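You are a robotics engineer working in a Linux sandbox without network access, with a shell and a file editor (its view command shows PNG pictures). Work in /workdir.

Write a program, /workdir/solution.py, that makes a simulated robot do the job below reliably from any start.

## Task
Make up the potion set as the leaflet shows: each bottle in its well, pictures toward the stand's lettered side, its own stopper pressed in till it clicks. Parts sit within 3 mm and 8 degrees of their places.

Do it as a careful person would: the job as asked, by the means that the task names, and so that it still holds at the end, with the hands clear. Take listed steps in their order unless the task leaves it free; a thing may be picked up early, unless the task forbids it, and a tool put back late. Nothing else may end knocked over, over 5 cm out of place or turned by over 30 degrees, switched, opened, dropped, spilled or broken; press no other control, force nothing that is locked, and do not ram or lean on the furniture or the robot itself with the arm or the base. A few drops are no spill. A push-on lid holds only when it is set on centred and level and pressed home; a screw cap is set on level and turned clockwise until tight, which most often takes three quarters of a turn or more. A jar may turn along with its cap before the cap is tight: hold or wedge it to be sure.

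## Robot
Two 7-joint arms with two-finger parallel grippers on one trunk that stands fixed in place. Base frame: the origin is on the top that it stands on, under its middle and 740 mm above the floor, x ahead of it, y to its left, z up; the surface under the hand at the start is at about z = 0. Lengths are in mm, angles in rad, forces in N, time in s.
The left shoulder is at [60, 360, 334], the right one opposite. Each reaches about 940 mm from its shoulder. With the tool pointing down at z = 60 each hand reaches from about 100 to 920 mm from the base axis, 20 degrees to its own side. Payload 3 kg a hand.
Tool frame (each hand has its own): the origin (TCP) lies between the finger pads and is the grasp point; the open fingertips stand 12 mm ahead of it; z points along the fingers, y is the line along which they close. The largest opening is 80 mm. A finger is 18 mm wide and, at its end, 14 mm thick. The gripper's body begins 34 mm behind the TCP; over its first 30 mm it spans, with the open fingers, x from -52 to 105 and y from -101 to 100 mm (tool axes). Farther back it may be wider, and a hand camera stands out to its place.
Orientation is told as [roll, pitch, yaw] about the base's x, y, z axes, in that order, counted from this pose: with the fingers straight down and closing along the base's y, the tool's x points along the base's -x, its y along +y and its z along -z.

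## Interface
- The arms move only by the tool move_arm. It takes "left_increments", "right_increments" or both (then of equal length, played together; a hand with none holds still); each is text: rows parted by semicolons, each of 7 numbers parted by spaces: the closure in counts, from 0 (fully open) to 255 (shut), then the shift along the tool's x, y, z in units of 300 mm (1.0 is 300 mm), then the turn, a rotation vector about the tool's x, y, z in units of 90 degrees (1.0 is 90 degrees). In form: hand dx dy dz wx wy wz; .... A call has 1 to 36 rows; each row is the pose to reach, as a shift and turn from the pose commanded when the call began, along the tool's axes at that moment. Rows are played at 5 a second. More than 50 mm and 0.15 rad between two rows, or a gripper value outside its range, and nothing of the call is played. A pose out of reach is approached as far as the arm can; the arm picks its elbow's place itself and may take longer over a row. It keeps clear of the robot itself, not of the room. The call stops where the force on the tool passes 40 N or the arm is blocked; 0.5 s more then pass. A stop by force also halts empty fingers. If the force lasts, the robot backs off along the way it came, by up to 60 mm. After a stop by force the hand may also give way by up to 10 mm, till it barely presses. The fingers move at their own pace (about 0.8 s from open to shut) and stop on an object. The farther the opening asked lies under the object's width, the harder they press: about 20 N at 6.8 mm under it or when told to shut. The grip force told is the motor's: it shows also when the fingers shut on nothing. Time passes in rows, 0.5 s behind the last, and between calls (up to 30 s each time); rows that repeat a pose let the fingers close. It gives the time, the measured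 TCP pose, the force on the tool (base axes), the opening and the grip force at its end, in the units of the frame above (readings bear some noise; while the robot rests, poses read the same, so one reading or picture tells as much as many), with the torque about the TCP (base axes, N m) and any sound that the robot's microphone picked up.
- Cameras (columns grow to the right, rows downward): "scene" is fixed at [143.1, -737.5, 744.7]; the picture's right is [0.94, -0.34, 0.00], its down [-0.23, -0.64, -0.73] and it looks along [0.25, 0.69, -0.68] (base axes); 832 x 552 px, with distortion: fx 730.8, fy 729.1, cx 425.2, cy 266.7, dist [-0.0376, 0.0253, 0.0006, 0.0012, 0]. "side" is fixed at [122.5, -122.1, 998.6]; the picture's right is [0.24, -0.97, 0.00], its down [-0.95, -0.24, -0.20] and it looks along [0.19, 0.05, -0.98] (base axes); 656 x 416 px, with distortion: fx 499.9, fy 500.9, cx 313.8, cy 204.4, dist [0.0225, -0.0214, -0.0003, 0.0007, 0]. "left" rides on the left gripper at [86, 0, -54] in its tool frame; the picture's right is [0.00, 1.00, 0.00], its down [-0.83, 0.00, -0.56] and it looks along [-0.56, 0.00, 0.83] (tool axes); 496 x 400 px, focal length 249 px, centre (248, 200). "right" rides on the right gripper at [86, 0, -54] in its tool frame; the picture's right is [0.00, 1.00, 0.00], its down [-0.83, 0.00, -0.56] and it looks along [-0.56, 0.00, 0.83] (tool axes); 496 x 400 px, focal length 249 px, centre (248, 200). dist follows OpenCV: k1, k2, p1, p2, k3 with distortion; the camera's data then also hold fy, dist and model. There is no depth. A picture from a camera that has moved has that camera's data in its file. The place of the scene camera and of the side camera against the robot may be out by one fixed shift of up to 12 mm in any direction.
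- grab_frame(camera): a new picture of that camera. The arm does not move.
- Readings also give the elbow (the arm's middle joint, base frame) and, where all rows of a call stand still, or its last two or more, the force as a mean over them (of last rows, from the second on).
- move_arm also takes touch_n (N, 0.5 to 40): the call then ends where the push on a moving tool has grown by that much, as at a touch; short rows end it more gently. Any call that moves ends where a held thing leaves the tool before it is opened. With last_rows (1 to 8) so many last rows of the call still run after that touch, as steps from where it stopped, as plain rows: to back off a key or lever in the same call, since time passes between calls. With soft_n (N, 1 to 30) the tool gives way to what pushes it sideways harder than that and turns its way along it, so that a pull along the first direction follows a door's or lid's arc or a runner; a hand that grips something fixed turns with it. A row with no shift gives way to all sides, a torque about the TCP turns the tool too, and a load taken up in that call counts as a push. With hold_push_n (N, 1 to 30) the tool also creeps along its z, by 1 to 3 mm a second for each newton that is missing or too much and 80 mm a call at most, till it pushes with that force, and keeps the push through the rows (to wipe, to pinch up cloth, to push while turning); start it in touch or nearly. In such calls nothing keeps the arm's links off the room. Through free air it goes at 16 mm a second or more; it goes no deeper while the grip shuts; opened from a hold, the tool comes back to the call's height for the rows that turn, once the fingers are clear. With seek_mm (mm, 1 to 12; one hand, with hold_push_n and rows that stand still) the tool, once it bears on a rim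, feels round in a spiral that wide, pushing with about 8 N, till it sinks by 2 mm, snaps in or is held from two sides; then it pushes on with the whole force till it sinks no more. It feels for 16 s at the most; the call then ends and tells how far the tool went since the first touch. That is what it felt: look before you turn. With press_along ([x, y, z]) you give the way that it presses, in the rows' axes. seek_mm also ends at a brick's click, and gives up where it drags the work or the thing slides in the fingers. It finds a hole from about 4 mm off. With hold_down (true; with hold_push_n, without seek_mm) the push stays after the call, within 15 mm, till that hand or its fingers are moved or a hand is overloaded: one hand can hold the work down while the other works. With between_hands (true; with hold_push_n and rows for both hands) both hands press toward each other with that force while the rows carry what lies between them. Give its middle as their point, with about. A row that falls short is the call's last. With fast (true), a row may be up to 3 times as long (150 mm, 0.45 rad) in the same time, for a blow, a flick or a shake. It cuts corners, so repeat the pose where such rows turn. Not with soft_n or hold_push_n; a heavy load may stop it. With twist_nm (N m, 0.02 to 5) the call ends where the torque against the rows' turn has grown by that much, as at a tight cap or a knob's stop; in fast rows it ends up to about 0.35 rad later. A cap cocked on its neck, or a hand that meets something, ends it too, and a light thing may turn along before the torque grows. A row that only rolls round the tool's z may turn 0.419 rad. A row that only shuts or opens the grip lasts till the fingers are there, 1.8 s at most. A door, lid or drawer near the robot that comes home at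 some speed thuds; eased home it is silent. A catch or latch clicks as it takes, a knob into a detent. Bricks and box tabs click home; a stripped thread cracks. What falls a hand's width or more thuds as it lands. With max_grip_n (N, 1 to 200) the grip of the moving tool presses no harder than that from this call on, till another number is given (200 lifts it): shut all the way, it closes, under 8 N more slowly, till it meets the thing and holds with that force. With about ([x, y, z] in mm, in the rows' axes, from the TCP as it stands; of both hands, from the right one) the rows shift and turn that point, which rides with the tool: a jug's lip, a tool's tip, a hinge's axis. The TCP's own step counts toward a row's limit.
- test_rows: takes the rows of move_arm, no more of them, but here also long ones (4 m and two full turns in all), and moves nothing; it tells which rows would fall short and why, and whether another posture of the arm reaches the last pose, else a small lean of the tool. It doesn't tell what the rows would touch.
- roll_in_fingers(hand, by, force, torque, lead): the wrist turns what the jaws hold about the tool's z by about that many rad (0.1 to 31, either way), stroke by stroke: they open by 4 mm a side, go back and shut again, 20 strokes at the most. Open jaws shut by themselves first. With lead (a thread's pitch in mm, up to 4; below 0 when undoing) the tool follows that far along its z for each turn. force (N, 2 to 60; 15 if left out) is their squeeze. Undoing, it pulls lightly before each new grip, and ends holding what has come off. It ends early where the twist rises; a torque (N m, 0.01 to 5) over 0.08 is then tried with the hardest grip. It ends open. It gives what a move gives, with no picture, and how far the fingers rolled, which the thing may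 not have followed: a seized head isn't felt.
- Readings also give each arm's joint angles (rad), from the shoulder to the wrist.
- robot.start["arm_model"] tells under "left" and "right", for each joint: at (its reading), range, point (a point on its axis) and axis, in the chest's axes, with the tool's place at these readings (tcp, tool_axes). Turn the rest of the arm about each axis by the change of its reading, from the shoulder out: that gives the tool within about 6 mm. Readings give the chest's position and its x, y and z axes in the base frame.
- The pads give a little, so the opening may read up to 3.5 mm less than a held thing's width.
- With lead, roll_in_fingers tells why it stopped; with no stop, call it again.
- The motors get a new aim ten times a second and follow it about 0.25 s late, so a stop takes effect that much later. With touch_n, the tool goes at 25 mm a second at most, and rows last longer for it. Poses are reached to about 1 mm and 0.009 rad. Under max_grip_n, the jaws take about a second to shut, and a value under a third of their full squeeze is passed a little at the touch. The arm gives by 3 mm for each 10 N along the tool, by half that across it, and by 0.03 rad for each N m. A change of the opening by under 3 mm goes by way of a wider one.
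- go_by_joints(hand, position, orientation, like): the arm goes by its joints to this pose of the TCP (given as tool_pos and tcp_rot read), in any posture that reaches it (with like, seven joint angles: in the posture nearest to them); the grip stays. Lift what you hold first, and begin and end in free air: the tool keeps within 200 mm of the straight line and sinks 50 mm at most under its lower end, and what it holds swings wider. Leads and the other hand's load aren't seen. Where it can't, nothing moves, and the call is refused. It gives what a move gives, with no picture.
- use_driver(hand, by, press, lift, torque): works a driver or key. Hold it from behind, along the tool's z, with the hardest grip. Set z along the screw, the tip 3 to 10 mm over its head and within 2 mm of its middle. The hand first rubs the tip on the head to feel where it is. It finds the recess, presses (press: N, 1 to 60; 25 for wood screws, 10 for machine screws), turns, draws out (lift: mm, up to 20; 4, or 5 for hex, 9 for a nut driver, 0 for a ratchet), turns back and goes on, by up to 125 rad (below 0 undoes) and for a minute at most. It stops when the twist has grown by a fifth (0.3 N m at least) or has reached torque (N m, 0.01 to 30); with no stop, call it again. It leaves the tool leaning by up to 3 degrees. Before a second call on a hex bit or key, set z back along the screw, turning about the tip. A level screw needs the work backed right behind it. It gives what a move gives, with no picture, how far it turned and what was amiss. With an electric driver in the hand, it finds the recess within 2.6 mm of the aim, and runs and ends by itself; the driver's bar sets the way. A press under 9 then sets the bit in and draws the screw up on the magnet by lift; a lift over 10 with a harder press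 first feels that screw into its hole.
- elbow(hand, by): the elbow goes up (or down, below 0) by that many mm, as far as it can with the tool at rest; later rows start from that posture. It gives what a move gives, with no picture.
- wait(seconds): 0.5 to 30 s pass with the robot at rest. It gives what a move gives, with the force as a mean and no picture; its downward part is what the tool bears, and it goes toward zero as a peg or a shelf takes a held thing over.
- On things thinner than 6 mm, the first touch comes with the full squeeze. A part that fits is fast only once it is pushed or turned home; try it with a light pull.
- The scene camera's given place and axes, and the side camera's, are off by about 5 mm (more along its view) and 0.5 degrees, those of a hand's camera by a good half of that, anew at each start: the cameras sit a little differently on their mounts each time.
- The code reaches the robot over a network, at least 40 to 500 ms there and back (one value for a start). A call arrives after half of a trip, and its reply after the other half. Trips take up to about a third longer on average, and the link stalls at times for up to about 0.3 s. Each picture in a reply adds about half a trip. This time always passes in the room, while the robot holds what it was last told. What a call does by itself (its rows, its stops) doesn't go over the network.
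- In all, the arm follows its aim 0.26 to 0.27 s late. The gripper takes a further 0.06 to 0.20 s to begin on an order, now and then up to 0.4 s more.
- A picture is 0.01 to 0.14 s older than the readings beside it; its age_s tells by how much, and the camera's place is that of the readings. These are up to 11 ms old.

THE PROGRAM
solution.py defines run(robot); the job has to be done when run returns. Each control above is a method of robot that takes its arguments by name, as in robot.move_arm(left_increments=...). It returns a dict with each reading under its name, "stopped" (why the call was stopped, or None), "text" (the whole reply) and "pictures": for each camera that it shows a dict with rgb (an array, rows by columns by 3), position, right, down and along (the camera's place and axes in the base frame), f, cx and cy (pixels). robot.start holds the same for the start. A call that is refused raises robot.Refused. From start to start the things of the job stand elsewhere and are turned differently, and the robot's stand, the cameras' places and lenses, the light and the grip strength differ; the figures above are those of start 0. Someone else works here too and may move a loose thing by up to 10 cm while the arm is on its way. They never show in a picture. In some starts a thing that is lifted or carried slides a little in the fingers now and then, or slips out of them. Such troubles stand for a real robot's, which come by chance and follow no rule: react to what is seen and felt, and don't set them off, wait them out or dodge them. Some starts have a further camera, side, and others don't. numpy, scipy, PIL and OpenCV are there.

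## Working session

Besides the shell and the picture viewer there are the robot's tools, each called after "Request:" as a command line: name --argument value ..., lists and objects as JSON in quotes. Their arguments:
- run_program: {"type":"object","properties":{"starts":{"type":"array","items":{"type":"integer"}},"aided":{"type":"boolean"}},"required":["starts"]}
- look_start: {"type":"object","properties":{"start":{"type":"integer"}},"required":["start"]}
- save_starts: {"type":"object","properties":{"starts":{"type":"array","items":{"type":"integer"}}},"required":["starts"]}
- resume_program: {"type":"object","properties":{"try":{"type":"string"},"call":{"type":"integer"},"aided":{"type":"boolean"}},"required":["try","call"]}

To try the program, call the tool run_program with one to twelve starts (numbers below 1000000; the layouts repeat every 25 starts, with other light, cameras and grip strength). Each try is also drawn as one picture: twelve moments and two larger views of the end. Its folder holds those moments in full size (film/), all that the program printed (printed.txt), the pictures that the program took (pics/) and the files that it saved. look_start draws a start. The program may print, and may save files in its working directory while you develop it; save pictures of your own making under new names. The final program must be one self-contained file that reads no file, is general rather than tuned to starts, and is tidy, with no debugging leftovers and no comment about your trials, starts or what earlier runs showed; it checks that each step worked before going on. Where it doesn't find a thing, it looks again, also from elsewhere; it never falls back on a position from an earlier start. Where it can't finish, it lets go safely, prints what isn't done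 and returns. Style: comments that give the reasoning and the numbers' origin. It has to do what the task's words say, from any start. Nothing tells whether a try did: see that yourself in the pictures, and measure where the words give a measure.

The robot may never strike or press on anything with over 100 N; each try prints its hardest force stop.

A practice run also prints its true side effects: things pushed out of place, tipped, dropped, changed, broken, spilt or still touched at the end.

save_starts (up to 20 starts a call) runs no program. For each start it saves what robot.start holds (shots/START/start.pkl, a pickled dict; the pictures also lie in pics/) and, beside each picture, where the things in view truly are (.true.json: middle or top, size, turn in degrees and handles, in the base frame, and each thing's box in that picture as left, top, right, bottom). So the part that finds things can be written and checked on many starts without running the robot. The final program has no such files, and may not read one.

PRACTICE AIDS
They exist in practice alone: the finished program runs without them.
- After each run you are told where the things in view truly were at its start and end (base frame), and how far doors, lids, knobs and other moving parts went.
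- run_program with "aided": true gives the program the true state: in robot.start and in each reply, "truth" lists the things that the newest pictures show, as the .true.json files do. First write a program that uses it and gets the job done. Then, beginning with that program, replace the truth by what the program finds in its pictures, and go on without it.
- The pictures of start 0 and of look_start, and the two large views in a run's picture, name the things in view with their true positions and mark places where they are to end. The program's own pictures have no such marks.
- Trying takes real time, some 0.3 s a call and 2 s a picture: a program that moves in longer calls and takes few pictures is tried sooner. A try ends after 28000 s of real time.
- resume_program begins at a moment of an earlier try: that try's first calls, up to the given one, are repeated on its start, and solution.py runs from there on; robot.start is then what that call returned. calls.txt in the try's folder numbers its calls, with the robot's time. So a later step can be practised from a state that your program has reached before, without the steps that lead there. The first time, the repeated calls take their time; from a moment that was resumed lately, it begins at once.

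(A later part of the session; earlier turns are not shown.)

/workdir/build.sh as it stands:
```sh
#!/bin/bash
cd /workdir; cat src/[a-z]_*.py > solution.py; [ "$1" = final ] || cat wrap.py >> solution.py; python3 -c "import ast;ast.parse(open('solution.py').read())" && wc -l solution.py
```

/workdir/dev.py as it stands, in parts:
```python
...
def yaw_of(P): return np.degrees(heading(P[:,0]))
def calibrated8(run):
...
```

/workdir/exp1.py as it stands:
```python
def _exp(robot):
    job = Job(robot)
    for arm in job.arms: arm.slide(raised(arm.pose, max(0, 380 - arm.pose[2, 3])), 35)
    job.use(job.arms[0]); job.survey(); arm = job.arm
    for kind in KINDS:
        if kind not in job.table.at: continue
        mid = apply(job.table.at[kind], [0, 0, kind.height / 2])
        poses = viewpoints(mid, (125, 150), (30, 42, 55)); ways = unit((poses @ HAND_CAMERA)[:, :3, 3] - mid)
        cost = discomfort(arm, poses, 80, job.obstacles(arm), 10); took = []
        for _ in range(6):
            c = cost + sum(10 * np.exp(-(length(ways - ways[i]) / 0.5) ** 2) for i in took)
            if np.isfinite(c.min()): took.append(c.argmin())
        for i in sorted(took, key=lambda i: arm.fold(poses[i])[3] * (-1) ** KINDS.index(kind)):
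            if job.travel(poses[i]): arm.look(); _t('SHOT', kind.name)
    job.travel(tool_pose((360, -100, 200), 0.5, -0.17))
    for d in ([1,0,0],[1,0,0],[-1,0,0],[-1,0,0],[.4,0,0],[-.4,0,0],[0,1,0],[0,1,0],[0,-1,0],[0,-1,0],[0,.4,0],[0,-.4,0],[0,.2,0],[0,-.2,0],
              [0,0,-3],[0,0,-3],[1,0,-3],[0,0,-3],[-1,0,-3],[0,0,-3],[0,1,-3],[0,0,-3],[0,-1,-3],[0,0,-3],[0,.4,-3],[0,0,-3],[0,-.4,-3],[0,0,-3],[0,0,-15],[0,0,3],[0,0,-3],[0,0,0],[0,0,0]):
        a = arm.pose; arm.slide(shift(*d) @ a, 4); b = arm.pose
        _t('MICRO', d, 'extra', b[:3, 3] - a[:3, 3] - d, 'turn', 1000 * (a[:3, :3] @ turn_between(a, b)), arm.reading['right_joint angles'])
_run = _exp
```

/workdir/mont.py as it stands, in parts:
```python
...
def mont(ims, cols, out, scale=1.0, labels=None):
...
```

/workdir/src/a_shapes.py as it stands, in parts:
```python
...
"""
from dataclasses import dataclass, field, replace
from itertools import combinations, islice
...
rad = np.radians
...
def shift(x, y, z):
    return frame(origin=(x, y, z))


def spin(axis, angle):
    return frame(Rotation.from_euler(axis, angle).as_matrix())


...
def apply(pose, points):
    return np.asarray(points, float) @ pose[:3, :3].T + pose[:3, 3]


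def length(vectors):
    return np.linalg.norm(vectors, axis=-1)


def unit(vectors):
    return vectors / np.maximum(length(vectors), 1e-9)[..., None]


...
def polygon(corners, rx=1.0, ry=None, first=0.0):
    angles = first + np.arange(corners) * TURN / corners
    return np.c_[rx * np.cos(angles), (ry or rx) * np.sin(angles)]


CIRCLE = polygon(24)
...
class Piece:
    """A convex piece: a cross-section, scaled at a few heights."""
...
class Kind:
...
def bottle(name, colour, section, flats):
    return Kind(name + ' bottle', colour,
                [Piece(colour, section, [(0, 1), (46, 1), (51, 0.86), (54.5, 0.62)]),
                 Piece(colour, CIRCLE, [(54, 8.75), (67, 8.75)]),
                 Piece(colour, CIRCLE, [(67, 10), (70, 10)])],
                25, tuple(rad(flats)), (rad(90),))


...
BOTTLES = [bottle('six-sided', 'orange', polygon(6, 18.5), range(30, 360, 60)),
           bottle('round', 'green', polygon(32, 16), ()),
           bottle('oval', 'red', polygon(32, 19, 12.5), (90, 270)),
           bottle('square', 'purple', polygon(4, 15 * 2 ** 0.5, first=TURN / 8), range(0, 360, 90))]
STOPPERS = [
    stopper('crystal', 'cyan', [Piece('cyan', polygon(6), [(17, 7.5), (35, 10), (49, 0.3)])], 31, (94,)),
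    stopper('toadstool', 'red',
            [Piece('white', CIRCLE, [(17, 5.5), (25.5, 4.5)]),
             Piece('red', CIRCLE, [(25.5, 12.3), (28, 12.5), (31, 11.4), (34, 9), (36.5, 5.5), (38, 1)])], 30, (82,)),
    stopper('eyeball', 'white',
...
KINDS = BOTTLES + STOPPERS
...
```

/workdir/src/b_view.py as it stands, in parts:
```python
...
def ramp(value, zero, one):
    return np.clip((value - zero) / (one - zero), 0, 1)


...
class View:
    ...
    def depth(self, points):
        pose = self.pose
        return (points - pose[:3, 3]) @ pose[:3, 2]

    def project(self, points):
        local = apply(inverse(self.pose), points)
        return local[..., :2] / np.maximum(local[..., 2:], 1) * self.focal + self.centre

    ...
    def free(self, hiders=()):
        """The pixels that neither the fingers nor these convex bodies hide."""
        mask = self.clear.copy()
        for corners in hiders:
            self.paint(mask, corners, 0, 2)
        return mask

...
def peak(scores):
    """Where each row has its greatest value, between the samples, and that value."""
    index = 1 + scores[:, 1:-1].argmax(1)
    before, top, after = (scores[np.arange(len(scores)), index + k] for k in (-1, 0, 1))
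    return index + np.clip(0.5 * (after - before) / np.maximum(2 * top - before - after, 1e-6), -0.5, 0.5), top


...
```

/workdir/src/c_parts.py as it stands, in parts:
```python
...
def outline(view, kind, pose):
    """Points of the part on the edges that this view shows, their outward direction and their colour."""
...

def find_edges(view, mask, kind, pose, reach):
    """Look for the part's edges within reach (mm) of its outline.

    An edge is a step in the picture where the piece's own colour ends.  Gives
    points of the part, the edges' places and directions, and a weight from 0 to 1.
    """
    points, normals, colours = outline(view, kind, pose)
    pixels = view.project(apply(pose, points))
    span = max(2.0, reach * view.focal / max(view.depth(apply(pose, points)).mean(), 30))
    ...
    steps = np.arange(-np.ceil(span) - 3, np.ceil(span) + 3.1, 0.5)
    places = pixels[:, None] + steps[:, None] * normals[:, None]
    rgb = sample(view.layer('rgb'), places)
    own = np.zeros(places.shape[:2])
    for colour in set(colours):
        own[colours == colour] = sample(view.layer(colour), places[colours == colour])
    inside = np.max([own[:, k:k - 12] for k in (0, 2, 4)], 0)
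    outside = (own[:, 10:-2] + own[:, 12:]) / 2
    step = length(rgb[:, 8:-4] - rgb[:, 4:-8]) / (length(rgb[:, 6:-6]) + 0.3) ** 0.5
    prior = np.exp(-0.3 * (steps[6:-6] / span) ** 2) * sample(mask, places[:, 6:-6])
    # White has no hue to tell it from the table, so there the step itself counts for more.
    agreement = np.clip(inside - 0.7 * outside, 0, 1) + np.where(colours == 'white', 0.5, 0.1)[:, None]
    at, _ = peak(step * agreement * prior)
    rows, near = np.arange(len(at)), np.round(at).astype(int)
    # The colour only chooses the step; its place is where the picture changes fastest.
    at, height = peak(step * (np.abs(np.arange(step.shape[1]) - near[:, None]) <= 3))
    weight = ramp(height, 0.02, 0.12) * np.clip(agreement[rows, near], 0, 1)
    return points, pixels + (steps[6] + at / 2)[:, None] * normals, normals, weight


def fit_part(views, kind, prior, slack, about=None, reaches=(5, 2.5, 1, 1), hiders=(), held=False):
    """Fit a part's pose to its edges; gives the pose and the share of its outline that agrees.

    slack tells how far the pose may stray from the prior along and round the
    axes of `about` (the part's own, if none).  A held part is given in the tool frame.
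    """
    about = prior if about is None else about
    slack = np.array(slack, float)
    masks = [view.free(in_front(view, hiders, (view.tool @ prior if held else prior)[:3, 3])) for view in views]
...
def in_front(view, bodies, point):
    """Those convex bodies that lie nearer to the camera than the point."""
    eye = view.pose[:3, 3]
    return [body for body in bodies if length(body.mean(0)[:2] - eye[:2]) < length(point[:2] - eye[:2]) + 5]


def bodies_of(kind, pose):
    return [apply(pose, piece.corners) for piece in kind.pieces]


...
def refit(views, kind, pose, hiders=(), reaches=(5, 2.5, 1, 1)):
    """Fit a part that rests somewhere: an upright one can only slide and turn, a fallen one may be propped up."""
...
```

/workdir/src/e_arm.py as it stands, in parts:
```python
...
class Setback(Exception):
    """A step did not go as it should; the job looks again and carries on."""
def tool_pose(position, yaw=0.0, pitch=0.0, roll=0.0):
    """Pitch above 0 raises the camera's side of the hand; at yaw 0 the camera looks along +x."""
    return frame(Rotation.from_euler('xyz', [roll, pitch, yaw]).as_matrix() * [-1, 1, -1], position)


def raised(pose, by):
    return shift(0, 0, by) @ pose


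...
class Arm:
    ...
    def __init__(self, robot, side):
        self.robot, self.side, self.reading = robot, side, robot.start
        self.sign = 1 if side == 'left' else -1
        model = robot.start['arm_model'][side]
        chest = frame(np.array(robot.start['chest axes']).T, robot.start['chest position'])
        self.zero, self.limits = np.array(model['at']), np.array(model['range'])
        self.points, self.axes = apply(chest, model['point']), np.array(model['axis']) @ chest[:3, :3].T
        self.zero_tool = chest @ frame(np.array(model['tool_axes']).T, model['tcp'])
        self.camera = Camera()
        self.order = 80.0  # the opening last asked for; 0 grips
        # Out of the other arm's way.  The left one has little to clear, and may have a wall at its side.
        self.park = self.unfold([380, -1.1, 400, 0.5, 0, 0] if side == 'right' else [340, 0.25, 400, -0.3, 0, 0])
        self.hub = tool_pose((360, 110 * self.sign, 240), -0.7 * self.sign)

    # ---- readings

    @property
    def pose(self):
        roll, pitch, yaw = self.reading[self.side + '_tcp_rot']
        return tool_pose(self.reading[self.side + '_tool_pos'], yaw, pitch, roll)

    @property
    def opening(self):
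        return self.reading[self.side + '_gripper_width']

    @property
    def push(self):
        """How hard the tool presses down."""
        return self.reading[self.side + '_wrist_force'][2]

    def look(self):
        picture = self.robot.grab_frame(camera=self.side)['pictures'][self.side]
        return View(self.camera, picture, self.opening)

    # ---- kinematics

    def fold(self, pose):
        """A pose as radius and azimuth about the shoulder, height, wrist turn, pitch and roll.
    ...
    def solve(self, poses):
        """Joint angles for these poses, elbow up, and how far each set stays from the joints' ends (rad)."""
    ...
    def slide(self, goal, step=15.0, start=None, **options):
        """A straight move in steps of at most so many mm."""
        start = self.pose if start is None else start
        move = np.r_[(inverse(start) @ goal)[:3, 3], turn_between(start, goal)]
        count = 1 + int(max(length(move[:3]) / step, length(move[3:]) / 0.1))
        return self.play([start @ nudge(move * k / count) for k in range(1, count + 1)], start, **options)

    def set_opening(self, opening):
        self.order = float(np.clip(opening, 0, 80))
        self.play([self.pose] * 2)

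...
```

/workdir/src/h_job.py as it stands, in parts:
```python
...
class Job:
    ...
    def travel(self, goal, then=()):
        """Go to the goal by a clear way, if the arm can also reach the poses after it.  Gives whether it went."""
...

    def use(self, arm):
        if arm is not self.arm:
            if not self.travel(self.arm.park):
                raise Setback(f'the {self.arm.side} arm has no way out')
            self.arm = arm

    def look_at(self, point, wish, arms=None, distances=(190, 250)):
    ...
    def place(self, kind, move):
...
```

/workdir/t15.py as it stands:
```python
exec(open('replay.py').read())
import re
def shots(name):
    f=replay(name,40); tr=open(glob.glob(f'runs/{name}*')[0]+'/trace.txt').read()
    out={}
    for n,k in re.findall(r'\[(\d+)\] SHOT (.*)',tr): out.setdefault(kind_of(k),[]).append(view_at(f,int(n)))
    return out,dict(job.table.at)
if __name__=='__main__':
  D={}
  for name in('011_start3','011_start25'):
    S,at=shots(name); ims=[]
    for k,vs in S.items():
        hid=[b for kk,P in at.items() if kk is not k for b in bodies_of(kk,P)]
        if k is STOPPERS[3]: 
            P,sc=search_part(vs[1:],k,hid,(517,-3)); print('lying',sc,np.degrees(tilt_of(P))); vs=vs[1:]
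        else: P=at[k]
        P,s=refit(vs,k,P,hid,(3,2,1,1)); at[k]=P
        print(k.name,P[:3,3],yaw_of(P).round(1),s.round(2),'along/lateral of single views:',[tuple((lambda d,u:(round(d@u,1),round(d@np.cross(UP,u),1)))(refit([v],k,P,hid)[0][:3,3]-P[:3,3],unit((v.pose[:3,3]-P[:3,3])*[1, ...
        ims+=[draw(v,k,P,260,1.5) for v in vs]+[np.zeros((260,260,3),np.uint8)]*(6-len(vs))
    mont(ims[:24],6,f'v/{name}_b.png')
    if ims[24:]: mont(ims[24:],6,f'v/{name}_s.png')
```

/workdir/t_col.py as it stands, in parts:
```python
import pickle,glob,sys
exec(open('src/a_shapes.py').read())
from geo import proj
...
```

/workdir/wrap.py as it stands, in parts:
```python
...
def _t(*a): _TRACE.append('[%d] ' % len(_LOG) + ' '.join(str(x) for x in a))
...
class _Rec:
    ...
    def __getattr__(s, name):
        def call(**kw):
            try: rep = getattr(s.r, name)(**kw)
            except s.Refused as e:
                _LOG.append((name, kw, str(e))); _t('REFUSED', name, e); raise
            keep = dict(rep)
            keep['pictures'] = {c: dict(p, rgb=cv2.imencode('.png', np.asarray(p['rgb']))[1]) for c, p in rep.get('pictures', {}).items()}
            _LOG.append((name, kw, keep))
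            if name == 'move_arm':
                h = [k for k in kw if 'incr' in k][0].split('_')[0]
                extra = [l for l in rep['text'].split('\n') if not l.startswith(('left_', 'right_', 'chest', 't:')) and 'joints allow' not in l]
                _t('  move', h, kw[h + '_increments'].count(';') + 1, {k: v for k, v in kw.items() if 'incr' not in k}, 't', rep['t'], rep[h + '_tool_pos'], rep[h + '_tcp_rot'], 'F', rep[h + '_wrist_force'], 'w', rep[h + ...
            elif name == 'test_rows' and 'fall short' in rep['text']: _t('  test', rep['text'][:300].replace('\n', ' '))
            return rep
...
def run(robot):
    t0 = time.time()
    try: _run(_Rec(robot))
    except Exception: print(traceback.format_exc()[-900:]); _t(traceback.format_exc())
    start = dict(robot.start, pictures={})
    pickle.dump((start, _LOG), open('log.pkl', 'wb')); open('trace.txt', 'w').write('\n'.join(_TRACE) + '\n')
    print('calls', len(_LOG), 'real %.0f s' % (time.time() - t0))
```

View /workdir/v/011_start3_b.png

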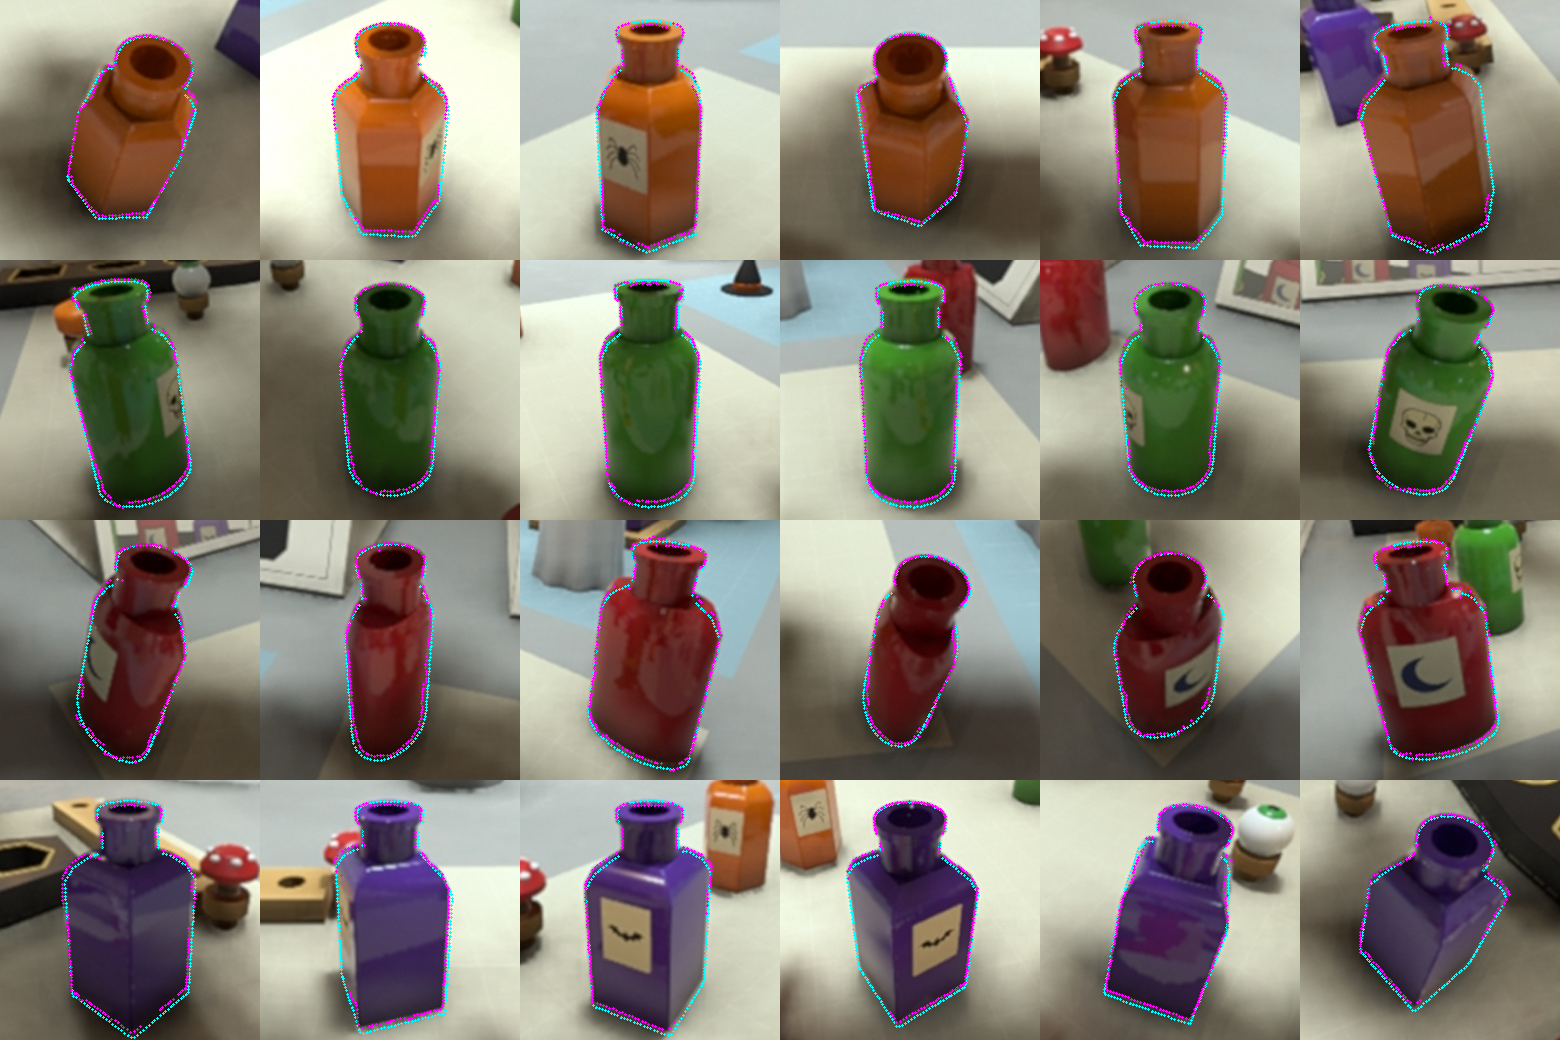

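View /workdir/v/011_start3_s.png

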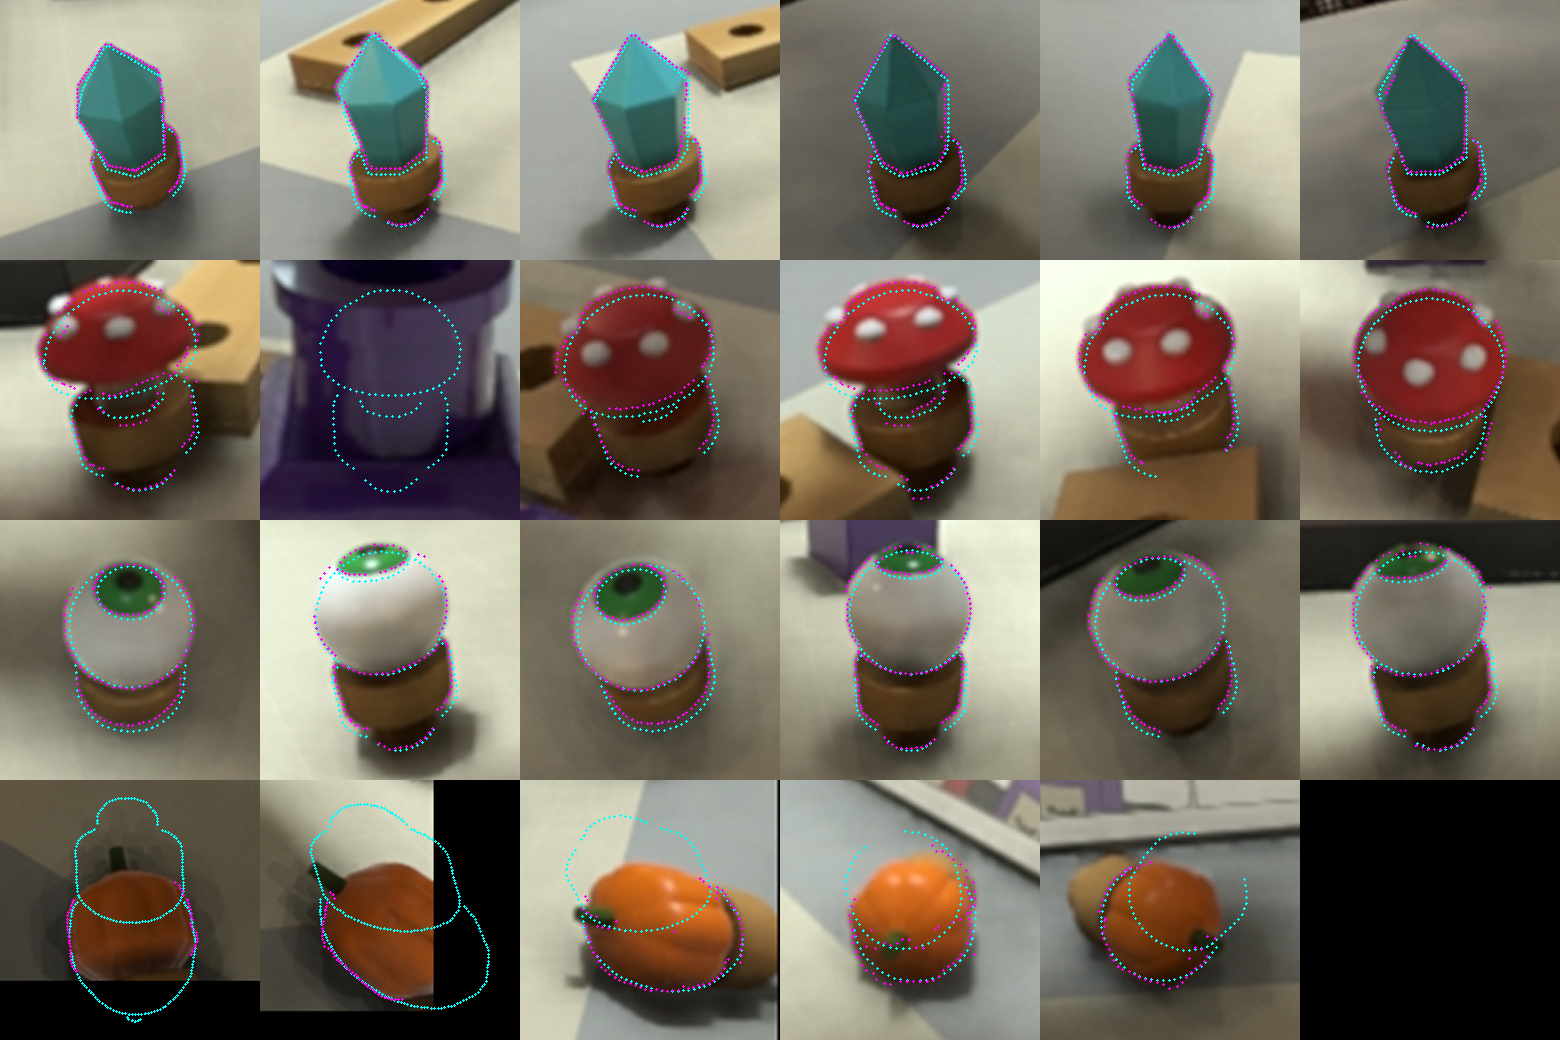

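```bash
cd /workdir; cat > t16.py <<'E'
exec(open('t15.py').read().split("if __name__")[0])
D=[shots(n) for n in('011_start3','011_start25')]
def sd(pix,pts):
    h=cv2.convexHull(pix.astype(np.float32),returnPoints=False)[:,0]; p=pix[h]; s=np.roll(p,-1,0)-p; n=unit(np.c_[s[:,1],-s[:,0]])
    return ((pts[:,None]-p)*n).sum(2).max(1)
def bundle(make,p0,items,rounds=4,sig=1.5):
    names=list(p0); p=np.array([p0[n] for n in names],float); pr=p.copy()
    poses=[it[2] for it in items]
    for r in range(rounds):
        K=make(dict(zip(names,p))); E=[]
        for (ki,vs,_,hid),P in zip(items,poses):
            e=[]
            for v in vs:
                m=v.free(in_front(v,hid,P[:3,3])); pts,F,N,W=find_edges(v,m,K[ki],P,2 if r==0 else 1.2)
                P0,_,col=outline(v,K[ki],P); col=col[cKDTree(P0).query(pts)[1]] if len(pts) else col[:0]
                g=W>.25; e.append((v,F[g],W[g],col[g]))
            E.append(e)
        def res(x):
            q=dict(zip(names,x)); K=make(q); out=[]
            for j,((ki,_,_,_),P,e) in enumerate(zip(items,poses,E)):
                d=x[len(p)+3*j:len(p)+3*j+3]; Q=P@shift(d[0],d[1],0)@spin('z',d[2]/20)
                for v,F,W,col in e:
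                    for c in set(col):
                        m=col==c; out.append(W[m]**.5*(np.min([sd(v.project(apply(Q,pc.corners)),F[m]) for pc in K[ki].pieces if pc.colour==c],0)-q.get('bias',0)))
            return np.concatenate(out+[(x[:len(p)]-pr)/sig,x[len(p):]/5])
        x=least_squares(res,np.r_[p,np.zeros(3*len(items))],loss='cauchy',f_scale=.5,diff_step=None,max_nfev=8,x_scale=1,jac=lambda x:(lambda r0:np.array([(res(x+.05*e)-r0)/.05 for e in np.eye(len(x))]).T)(res(x))).x
        p=x[:len(p)]; poses=[P@shift(d[0],d[1],0)@spin('z',d[2]/20) for P,d in zip(poses,x[len(p):].reshape(-1,3))]
        print(dict(zip(names,p.round(2).tolist())),'mad',np.median(np.abs(res(np.r_[p,np.zeros(3*len(items))]))).round(2),flush=True)
    return K,poses
def items_of(kinds):
    return [(kinds.index(k),vs,at[k],[b for kk,P in at.items() if kk is not k for b in bodies_of(kk,P)]) for S,at in D for k,vs in S.items() if k in kinds]
if __name__=='__main__':
  def mk(q):
    out=[]
    for k,sc in zip(BOTTLES,('s0','s1','s2','s3')):
        sec=k.pieces[0].section*(1+q[sc]/16)
        out.append(Kind(k.name,k.colour,[Piece(k.colour,sec,[(q['z0'],1-q['c']/16),(q['z0']+2,1),(q['zs'],1),(51,1-q['a']/16),(q['zt'],1-q['b']/16)]),Piece(k.colour,CIRCLE,[(53,q['rn']),(q['zl'],q['rn'])]),Piece(k.colour,CIRCLE,[(q['zl'],q['rl']),(q['h'],q['rl'])])],25,k.flats))
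    return out
  it=items_of(BOTTLES); K,poses=bundle(mk,dict(bias=0,z0=0,c=1,s0=0,s1=0,s2=0,s3=0,zs=46,a=2.2,zt=54.5,b=6,rn=8.75,zl=67,rl=10,h=70),it,3)
  for (ki,vs,_,hid),P in zip(it,poses):
    print(K[ki].name,P[:3,3],yaw_of(P).round(1),[float(((refit([v],K[ki],P,hid)[0][:3,3]-P[:3,3])@unit((v.pose[:3,3]-P[:3,3])*[1,1,0])).round(1)) for v in vs])
E
timeout 560 python3 t16.py
```

```text
{'bias': -1.12, 'z0': -0.43, 'c': 2.23, 's0': 0.29, 's1': 0.26, 's2': 0.29, 's3': 0.26, 'zs': 46.95, 'a': 0.86, 'zt': 55.15, 'b': 3.91, 'rn': 9.17, 'zl': 67.2, 'rl': 10.56, 'h': 70.38} mad 0.39
{'bias': -1.09, 'z0': -0.42, 'c': 2.36, 's0': 0.27, 's1': 0.25, 's2': 0.28, 's3': 0.25, 'zs': 47.37, 'a': 0.94, 'zt': 54.6, 'b': 3.2, 'rn': 9.16, 'zl': 67.14, 'rl': 10.56, 'h': 70.36} mad 0.37
{'bias': -1.13, 'z0': -0.42, 'c': 2.35, 's0': 0.3, 's1': 0.28, 's2': 0.3, 's3': 0.27, 'zs': 47.05, 'a': 0.91, 'zt': 54.57, 'b': 3.16, 'rn': 9.19, 'zl': 67.2, 'rl': 10.59, 'h': 70.37} mad 0.37
six-sided bottle [289.12  29.53   0.  ] 132.9 [-0.7, -1.0, -1.3, -0.8, -0.9, 1.0]
round bottle [450.84  59.94   0.  ] -0.3 [-1.2, -0.2, -1.2, -1.1, -1.1, -0.6]
oval bottle [485.05 131.67  -0.  ] 171.5 [1.3, -1.5, -1.4, 1.0, 0.7, -1.2]
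square bottle [321.25 -67.22  -0.  ] 105.6 [-1.4, -1.0, -0.7, -0.8, -1.0, 0.6]
six-sided bottle [204.17 -17.68   0.  ] 51.1 [-0.3, -0.5, -0.3, -0.9, -0.8, -0.3]
round bottle [ 293.85 -104.52    0.  ] 1.5 [-0.8, -1.0, -0.5, -0.7, -0.7, 0.6]
oval bottle [ 300.08 -306.54    0.  ] 119.0 [-0.8, -0.7, -1.0, -1.1, -0.9, -1.1]
square bottle [ 454.06 -150.83    0.  ] 126.8 [0.1, -0.3, -1.0, -0.8, -0.8, -0.7]
```

```bash
cd /workdir; cat > t17.py <<'E'
exec(open('t15.py').read().split("if __name__")[0])
S,at=shots('011_start25'); ims=[]
for k in BOTTLES:
    vs=S[k]; P,s=refit(vs,k,at[k],(),(3,2,1,1))
    for v in sorted(vs,key=lambda v:v.pose[2,3])[:3]:
        u=unit((v.pose[:3,3]-P[:3,3])*[1,1,0]); c=v.project(P[:3,3]+u*8+[0,0,4]); kk=6.5
        M=np.array([[-kk,0,250+kk*c[0]],[0,-kk,150+kk*c[1]]])
        im=cv2.warpAffine(v.raw[:,:,::-1].copy(),M,(500,300),flags=cv2.INTER_CUBIC)
        for p in v.project(apply(P,outline(v,k,P)[0]))[::2]@M[:,:2].T+M[:,2]: cv2.circle(im,tuple(np.round(p*8).astype(int)),8,(255,255,0),-1,shift=3)
        ims.append(im)
mont(ims,3,'v/a.png')
E
timeout 560 python3 t17.py
```

```text
(no output)
```

View /workdir/v/a.png

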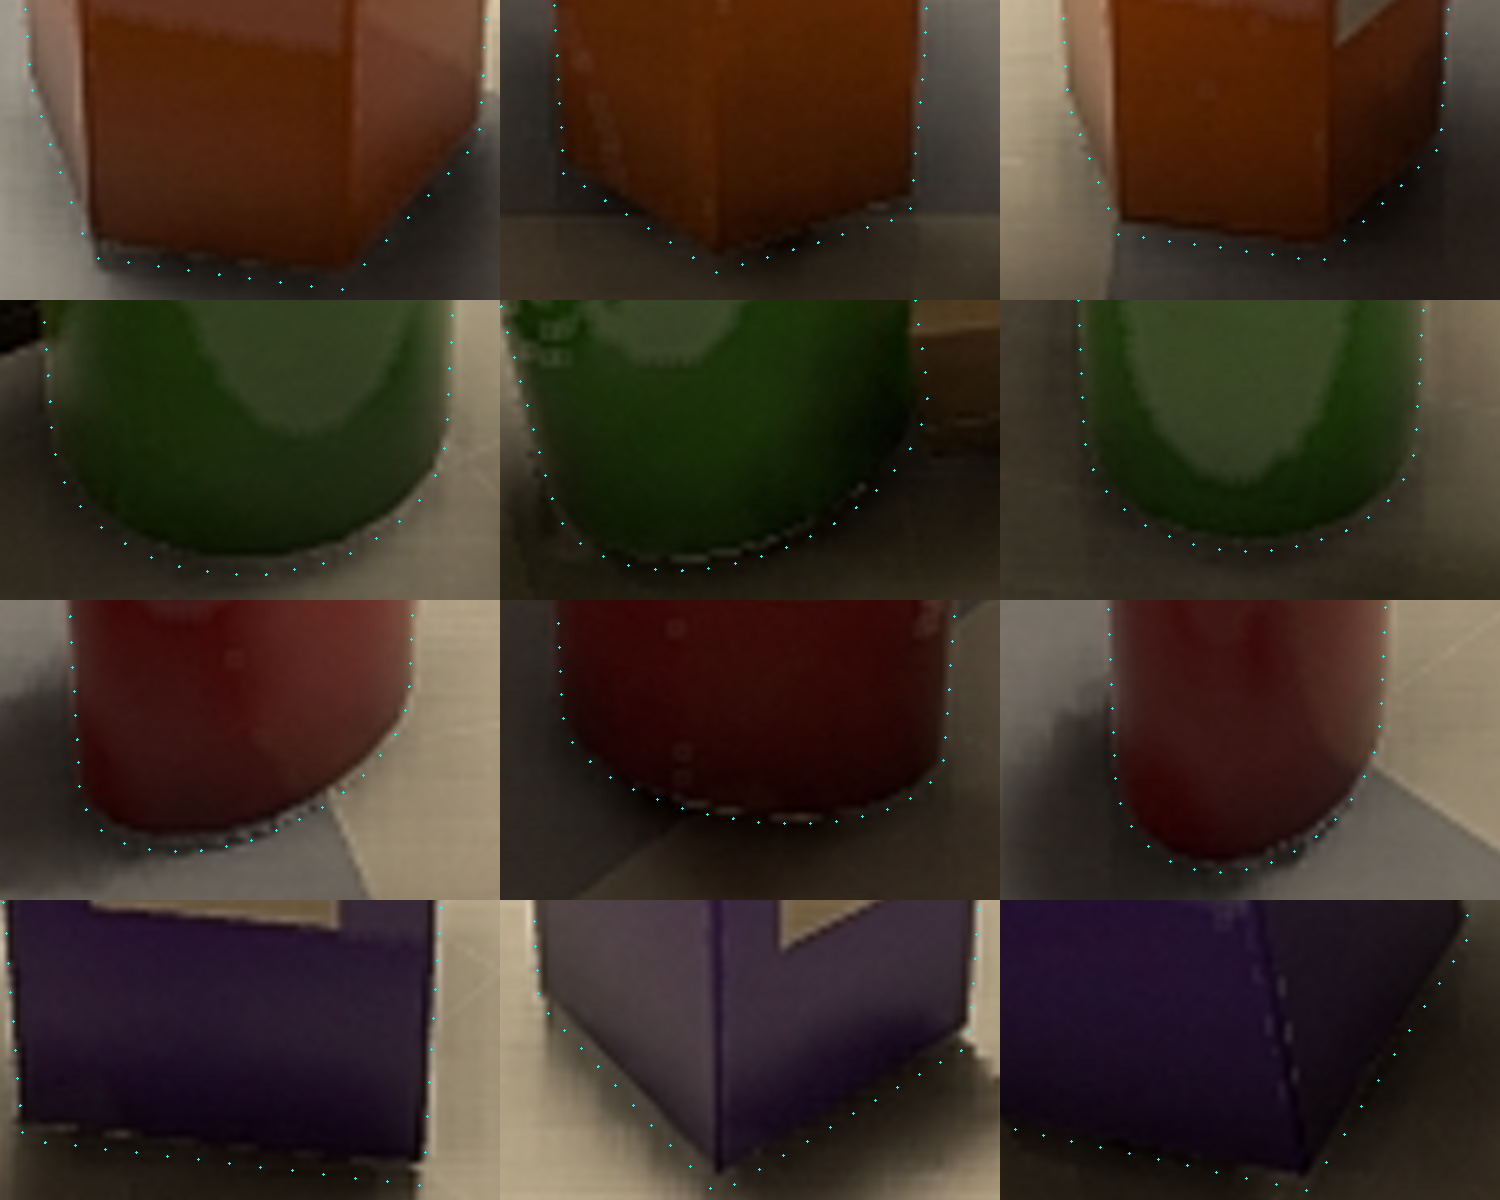

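```bash
cd /workdir; cat > t18.py <<'E'
exec(open('t16.py').read().split("if __name__=='__main__':\n  def mk")[0])
src=open('src/c_parts.py').read(); fe=src[src.index('def find_edges'):src.index('def fit_part')]
def mk(q):
    return [Kind(k.name,k.colour,[Piece(k.colour,k.pieces[0].section,[(0,1-q['c']/16),(q['c'],1),(q['zs'],1),(51,1-q['a']/16),(54.5,1-q['b']/16)]),Piece(k.colour,CIRCLE,[(53,q['rn']),(q['zl'],q['rn'])]),Piece(k.colour,CIRCLE,[(q['zl'],q['rl']),(q['h'],q['rl'])])],25,k.flats) for k in BOTTLES]
it=items_of(BOTTLES)
for name,expr in (('plain','length(rgb[:, 8:-4] - rgb[:, 4:-8])'),('linear','length(np.abs(rgb[:, 8:-4])**2 - np.abs(rgb[:, 4:-8])**2)')):
    exec(fe.replace("at, height = peak(step * (np.abs(np.arange(step.shape[1]) - near[:, None]) <= 3))","height = step[rows, near]; at, _ = peak(%s * (np.abs(np.arange(step.shape[1]) - near[:, None]) <= 3))"%expr))
    print(name); K,poses=bundle(mk,dict(bias=0,c=2,zs=47,a=1.1,b=3.5,rn=9,zl=67,rl=10.2,h=70),it,2)
    A=np.array([[float(((refit([v],K[ki],P,hid)[0][:3,3]-P[:3,3])@unit((v.pose[:3,3]-P[:3,3])*[1,1,0])).round(1)) for v in vs] for (ki,vs,_,hid),P in zip(it,poses)]); print(A.mean(),A.std(),A.ravel())
E
timeout 560 python3 t18.py
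```

```text
plain
{'bias': -0.43, 'c': 1.79, 'zs': 47.16, 'a': 0.91, 'b': 3.26, 'rn': 8.95, 'zl': 67.3, 'rl': 10.34, 'h': 70.21} mad 0.38
{'bias': -0.42, 'c': 1.8, 'zs': 47.54, 'a': 0.96, 'b': 3.27, 'rn': 8.95, 'zl': 67.2, 'rl': 10.33, 'h': 70.21} mad 0.36
-0.19791666666666666 0.3400303805871208 [-0.1 -0.6 -0.8  0.3 -0.5 -0.4 -0.8 -0.  -0.6 -0.6 -0.6 -0.1  0.7 -0.4 -0.7  0.4  0.1 -0.8 -0.6 -0.4 -0.3 -0.4 -0.6  0.   0.1 -0.1 -0.2 -0.3 -0.1  0.3 -0.2 -0.4 -0.  -0.1 -0.   0.1 -0.1  0.3 -0.3
 -0.3 -0.2  0.2  0.3  0.1 -0.2 -0.3 -0.2 -0.1]
linear
{'bias': -0.19, 'c': 1.87, 'zs': 47.38, 'a': 0.94, 'b': 3.22, 'rn': 8.97, 'zl': 67.38, 'rl': 10.35, 'h': 70.18} mad 0.36
{'bias': -0.19, 'c': 1.88, 'zs': 47.47, 'a': 0.96, 'b': 3.2, 'rn': 8.98, 'zl': 67.18, 'rl': 10.34, 'h': 70.2} mad 0.34
-0.04791666666666666 0.27002282568125396 [-0.  -0.4 -0.5 -0.1 -0.2 -0.2 -0.3 -0.  -0.3 -0.3 -0.3 -0.1  0.2 -0.2 -0.3  0.1 -0.1 -0.4 -0.4  0.1 -0.1 -0.5 -0.3 -0.1  0.1 -0.  -0.2 -0.3 -0.1  0.5  0.4 -0.1  0.1  0.1  0.3 -0.   0.1  0.8  0.
 -0.1  0.1  0.6  0.3  0.1 -0.1 -0.2 -0.  -0. ]
```

```bash
cd /workdir; python3 - <<'E'
p='src/c_parts.py'; s=open(p).read()
old=s[s.index("    # The colour only chooses the step"):s.index("    return points, pixels + (steps[6]")]
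new='''    weight = ramp(step[rows, near], 0.02, 0.12) * np.clip(agreement[rows, near], 0, 1)
    # The colour only chooses the step.  Its place is where the light, which is
    # about the square of a pixel's value, changes fastest: blur leaves that in place.
    change = length(rgb[:, 8:-4] ** 2 - rgb[:, 4:-8] ** 2)
    at, _ = peak(change * (np.abs(np.arange(step.shape[1]) - near[:, None]) <= 3))
'''
open(p,'w').write(s.replace(old,new))
p='src/a_shapes.py'; s=open(p).read()
s=s.replace("[(0, 1), (46, 1), (51, 0.86), (54.5, 0.62)]","[(0, 0.88), (1.9, 1), (47.5, 1), (51, 0.94), (54.5, 0.8)]").replace("[(54, 8.75), (67, 8.75)]","[(54, 8.9), (67, 8.9)]").replace("[(67, 10), (70, 10)]","[(67, 10.25), (70.1, 10.25)]")
open(p,'w').write(s)
E
cat > t19.py <<'E'
exec(open('t16.py').read().split("if __name__=='__main__':\n  def mk")[0])
def mk(q):
    cork=[Piece('cork',CIRCLE,[(0,q['rp']-1.8),(2,q['rp']),(8,q['rp'])]),Piece('cork',CIRCLE,[(q['z0'],q['rc']),(q['z1']-1,q['rc']),(q['z1'],q['rc']-1)])]
    H=[[Piece('cyan',polygon(6),[(q['z1'],q['c0']),(q['cz'],q['c1']),(q['ct'],.3)])],
       [Piece('white',CIRCLE,[(q['z1'],q['s0']),(27,4.5)]),Piece('red',CIRCLE,[(q['t0'],q['tr0']),(q['t1'],q['tr1']),(33,q['tr2']),(36,q['tr3']),(38.3,q['tr4']),(q['tt'],1)])],
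       [Piece('white',CIRCLE,[(q['ez']-q['er']*np.cos(a),q['er']*np.sin(a)) for a in np.linspace(.3,2.6,10)]),Piece('green',CIRCLE,[(q['iz'],q['ir']),(q['it']-.6,3.3),(q['it'],1)])],
       [Piece('orange',CIRCLE,[(q['z1'],q['p0']),(19,q['p1']),(22,q['p2']),(26,q['p3']),(30,q['p4']),(33.5,q['p5']),(q['pt'],5)]),Piece('stem',polygon(8),[(35,1.8),(42,1.8)])]]
    return [Kind(k.name,k.colour,cork+h,k.mark) for k,h in zip(STOPPERS,H)]
it=[i for i in items_of(STOPPERS) if i[0]<3]
C,V,T,S=calibrated8('runs/007_start25'); print([ (g,c) for g,c,v in V])
for k in STOPPERS:
    t=T[k.name]; P=shift(*t['centre'][:2],0)@spin('z',rad(t['yaw']))
    vs=[v for g,c,v in V if ('pre' in g or g.startswith('at') or g=='stand') and 0<v.depth(P[:3,3])<260 and np.all(np.abs(v.project(P[:3,3]+[0,0,20])-[248,200])<170)]
    print(k.name,len(vs),t['centre'])
E
timeout 560 python3 t19.py
```

```text
[('pre six-sided potion bottle', 'left'), ('at six-sided potion bottle', 'left'), ('held six-sided potion bottle', 'left'), ('held six-sided potion bottle', 'left'), ('side six-sided potion bottle', 'left'), ('side six-sided potion bottle', 'left'), ('over six-sided potion bottle', 'left'), ('in six-sided potion bottle', 'left'), ('done six-sided potion bottle', 'left'), ('pre round potion bottle', 'left'), ('at round potion bottle', 'left'), ('held round potion bottle', 'left'), ('held round potion bottle', 'left'), ('over round potion bottle', 'left'), ('in round potion bottle', 'left'), ('done round potion bottle', 'left'), ('pre oval potion bottle', 'left'), ('at oval potion bottle', 'left'), ('held oval potion bottle', 'left'), ('held oval potion bottle', 'left'), ('over oval potion bottle', 'left'), ('in oval potion bottle', 'left'), ('done oval potion bottle', 'left'), ('pre square potion bottle',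 'left'), ('at square potion bottle', 'left'), ('held square potion bottle', 'left'), ('held square potion bottle', 'left'), ('over square potion bottle', 'left'), ('in square potion bottle', 'left'), ('done square potion bottle', 'left'), ('pre crystal stopper', 'left'), ('at crystal stopper', 'left'), ('held crystal stopper', 'left'), ('held crystal stopper', 'left'), ('side crystal stopper', 'left'), ('over crystal stopper', 'left'), ('in crystal stopper', 'left'), ('done crystal stopper', 'left'), ('pre toadstool stopper', 'left'), ('at toadstool stopper', 'left'), ('held toadstool stopper', 'left'), ('held toadstool stopper', 'left'), ('over toadstool stopper', 'left'), ('in toadstool stopper', 'left'), ('done toadstool stopper', 'left'), ('pre eyeball stopper', 'left'), ('at eyeball stopper', 'left'), ('held eyeball stopper', 'left'), ('held eyeball stopper', 'left'), ('over eyeball stopper', 'left'), ('in eyeball stopper', 'left'), ('done eyeball stopper', 'left'), ('pre pumpkin stopper', 'left'), ('at pumpkin stopper', 'left'), ('held pumpkin stopper', 'left'), ('held pumpkin stopper', 'left'), ('side pumpkin stopper', 'left'), ('over pumpkin stopper', 'left'), ('in pumpkin stopper', 'left'), ('done pumpkin stopper', 'left')]
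crystal stopper 2 [162.0, -227.0, 25.0]
toadstool stopper 2 [364.0, -70.0, 94.0]
eyeball stopper 4 [371.0, -148.0, 36.0]
pumpkin stopper 2 [398.0, -339.0, 16.0]
```

```bash
cd /workdir; python3 - <<'E'
p='src/e_arm.py'; s=open(p).read()
old=s[s.index("        # Out of the other arm's way."):s.index("        self.hub =")]
new='''        # Out of the other arm's way, yet over the table: beside it there may be a wall or a lamp.
        self.park = tool_pose((290, -460, 370), 0.8) if side == 'right' else tool_pose((380, 410, 370), -1.2)
'''
s=s.replace(old,new)
s=s.replace('''    def set_opening(self''','''    @property
    def twisted(self):
        """The robot picks the elbow's place, and over many moves it winds the upper arm toward its stops."""
        return abs(self.reading[self.side + '_joint angles'][2]) > 1.2

    def untwist(self):
        """Go by the joints to the hub, into the posture with the elbow on top."""
        roll, pitch, yaw = Rotation.from_matrix(self.hub[:3, :3] * [-1, 1, -1]).as_euler('xyz')
        with suppress(self.robot.Refused):
            self.reading = self.robot.go_by_joints(hand=self.side, position=self.hub[:3, 3].tolist(),
                                                   orientation=[roll, pitch, yaw],
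                                                   like=self.solve(self.hub[None])[0][0].tolist())

    def set_opening(self''')
open(p,'w').write(s)
p='src/a_shapes.py'; s=open(p).read()
s=s.replace("from dataclasses import","from contextlib import suppress\nfrom dataclasses import")
open(p,'w').write(s)
p='src/h_job.py'; s=open(p).read()
s=s.replace('''    def use(self, arm):
        if arm is not self.arm:
            if not self.travel(self.arm.park):
                raise Setback(f'the {self.arm.side} arm has no way out')
            self.arm = arm
''','''    def untwist(self):
        if not self.travel(self.arm.hub):
            self.arm.slide(raised(self.arm.pose, max(0, 300 - self.arm.pose[2, 3])), 30)
        self.arm.untwist()

    def park(self):
        if not self.travel(self.arm.park):
            self.untwist()
            if not self.travel(self.arm.park):
                raise Setback(f'the {self.arm.side} arm has no way out')

    def use(self, arm):
        """Make this arm the one at work, in a posture that leaves its joints room.  The hands are empty."""
        if arm is not self.arm:
            self.park()
            self.arm = arm
        if arm.twisted:
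            self.untwist()
''')
open(p,'w').write(s)
p='wrap.py'; s=open(p).read()
s=s.replace("            elif name == 'test_rows'","            elif name == 'go_by_joints': _t('  joints', np.array(kw['like']), rep[kw['hand'] + '_joint angles'], 't', rep['t'], rep['stopped'])\n            elif name == 'test_rows'")
s=s.replace("'elb', round(rep[h + '_elbow'][2]),","'elb', round(rep[h + '_elbow'][2]), 'j3', rep[h + '_joint angles'][2],").replace("print(traceback.format_exc()[-900:])","print(traceback.format_exc()[-300:])")
open(p,'w').write(s)
p='exp1.py'; s=open(p).read()
s=s.replace("for kind in KINDS:","for kind in STOPPERS:").replace("            if job.travel(poses[i])","            job.use(arm)\n            if job.travel(poses[i])")
s=s[:s.index("    job.travel(tool_pose((360")]+"_run = _exp\n"
open(p,'w').write(s)
E
./build.sh; cat exp1.py >> solution.py
```

```text
1618 solution.py
```

Request:
run_program --starts '[9,12]' --aided true

```text
start 9: the program ran to its end; ended at 143 s after 93 calls; force stops 0; side effects: none; picture: runs/012_start9/film.png
truly, at the start (base frame, mm): potion stand middle [304.0, -236.0, 10.0], turned 117.0 degrees; round potion bottle middle [383.0, 120.0, 35.0], turned -20.0 degrees; square potion bottle middle [231.0, 18.0, 35.0], turned 43.0 degrees; six-sided potion bottle middle [178.0, 173.0, 35.0], turned -11.0 degrees; oval potion bottle middle [385.0, 48.0, 35.0], turned 161.0 degrees; toadstool stopper middle [117.0, 0.0, 20.0], turned -122.0 degrees; pumpkin stopper middle [315.0, -76.0, 21.0], turned -10.0 degrees; crystal stopper middle [306.0, -15.0, 25.0], turned 87.0 degrees; eyeball stopper middle [67.0, -165.0, 20.0], turned 156.0 degrees; leaflet middle [562.0, -45.0, 133.0],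 turned -91.0 degrees; ghost shade middle [296.0, 303.0, 48.0], turned -100.0 degrees
truly, at the end (base frame, mm): potion stand middle [304.0, -236.0, 10.0], turned 117.0 degrees; round potion bottle middle [383.0, 120.0, 35.0], turned -20.0 degrees; square potion bottle middle [231.0, 18.0, 35.0], turned 43.0 degrees; six-sided potion bottle middle [178.0, 173.0, 35.0], turned -11.0 degrees; oval potion bottle middle [385.0, 48.0, 35.0], turned 161.0 degrees; toadstool stopper middle [117.0, 0.0, 20.0], turned -122.0 degrees; pumpkin stopper middle [256.0, -60.0, 12.0], turned 36.0 degrees; crystal stopper middle [306.0, -15.0, 25.0], turned 87.0 degrees; eyeball stopper middle [67.0, -165.0, 20.0], turned 156.0 degrees; leaflet middle [562.0, -45.0, 133.0], turned -91.0 degrees; leaflet middle [545.0, 433.0, 133.0], turned -90.0 degrees; ghost shade middle [296.0, 303.0, 48.0], turned -100.0 degrees; night light base middle [261.0, 433.0, 15.0], turned -90.0 degrees; witch hat middle [181.0, 318.0, 23.0], turned -90.0 degrees
calls 93 real 129 s

start 12: the program ran to its end; ended at 171 s after 94 calls; force stops 0; side effects: none; picture: runs/012_start12/film.png
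truly, at the start (base frame, mm): potion stand middle [425.0, -216.0, 10.0], turned -79.0 degrees; round potion bottle middle [436.0, 97.0, 35.0], turned 10.0 degrees; square potion bottle middle [495.0, 89.0, 35.0], turned 162.0 degrees; six-sided potion bottle middle [330.0, -29.0, 35.0], turned 80.0 degrees; oval potion bottle middle [143.0, -42.0, 35.0], turned -47.0 degrees; toadstool stopper middle [336.0, -192.0, 20.0], turned -108.0 degrees; pumpkin stopper middle [368.0, 168.0, 21.0], turned -90.0 degrees; crystal stopper middle [266.0, -7.0, 25.0], turned -44.0 degrees; eyeball stopper middle [237.0, 78.0, 20.0], turned 14.0 degrees; leaflet middle [645.0, 383.0, 133.0], turned -90.0 degrees; leaflet middle [662.0, -136.0, 133.0], turned -85.0 degrees; ghost shade middle [396.0, 253.0, 48.0], turned -100.0 degrees; night light base middle [361.0, 383.0, 15.0], turned -90.0 degrees
truly, at the end (base frame, mm): potion stand middle [425.0, -216.0, 10.0], turned -79.0 degrees; round potion bottle middle [436.0, 97.0, 35.0], turned 10.0 degrees; square potion bottle middle [495.0, 89.0, 35.0], turned 162.0 degrees; six-sided potion bottle middle [330.0, -29.0, 35.0], turned 80.0 degrees; oval potion bottle middle [143.0, -42.0, 35.0], turned -47.0 degrees; toadstool stopper middle [336.0, -192.0, 20.0], turned -108.0 degrees; pumpkin stopper middle [368.0, 168.0, 21.0], turned -90.0 degrees; crystal stopper middle [266.0, -7.0, 25.0], turned -44.0 degrees; eyeball stopper middle [237.0, 78.0, 20.0], turned 14.0 degrees; ghost shade middle [396.0, 253.0, 48.0], turned -100.0 degrees; witch hat middle [281.0, 268.0, 23.0], turned -90.0 degrees; night light base middle [361.0, 383.0, 15.0], turned -90.0 degrees; leaflet middle [645.0, 383.0, 133.0], turned -90.0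 degrees; leaflet middle [662.0, -136.0, 133.0], turned -85.0 degrees
calls 94 real 142 s
```

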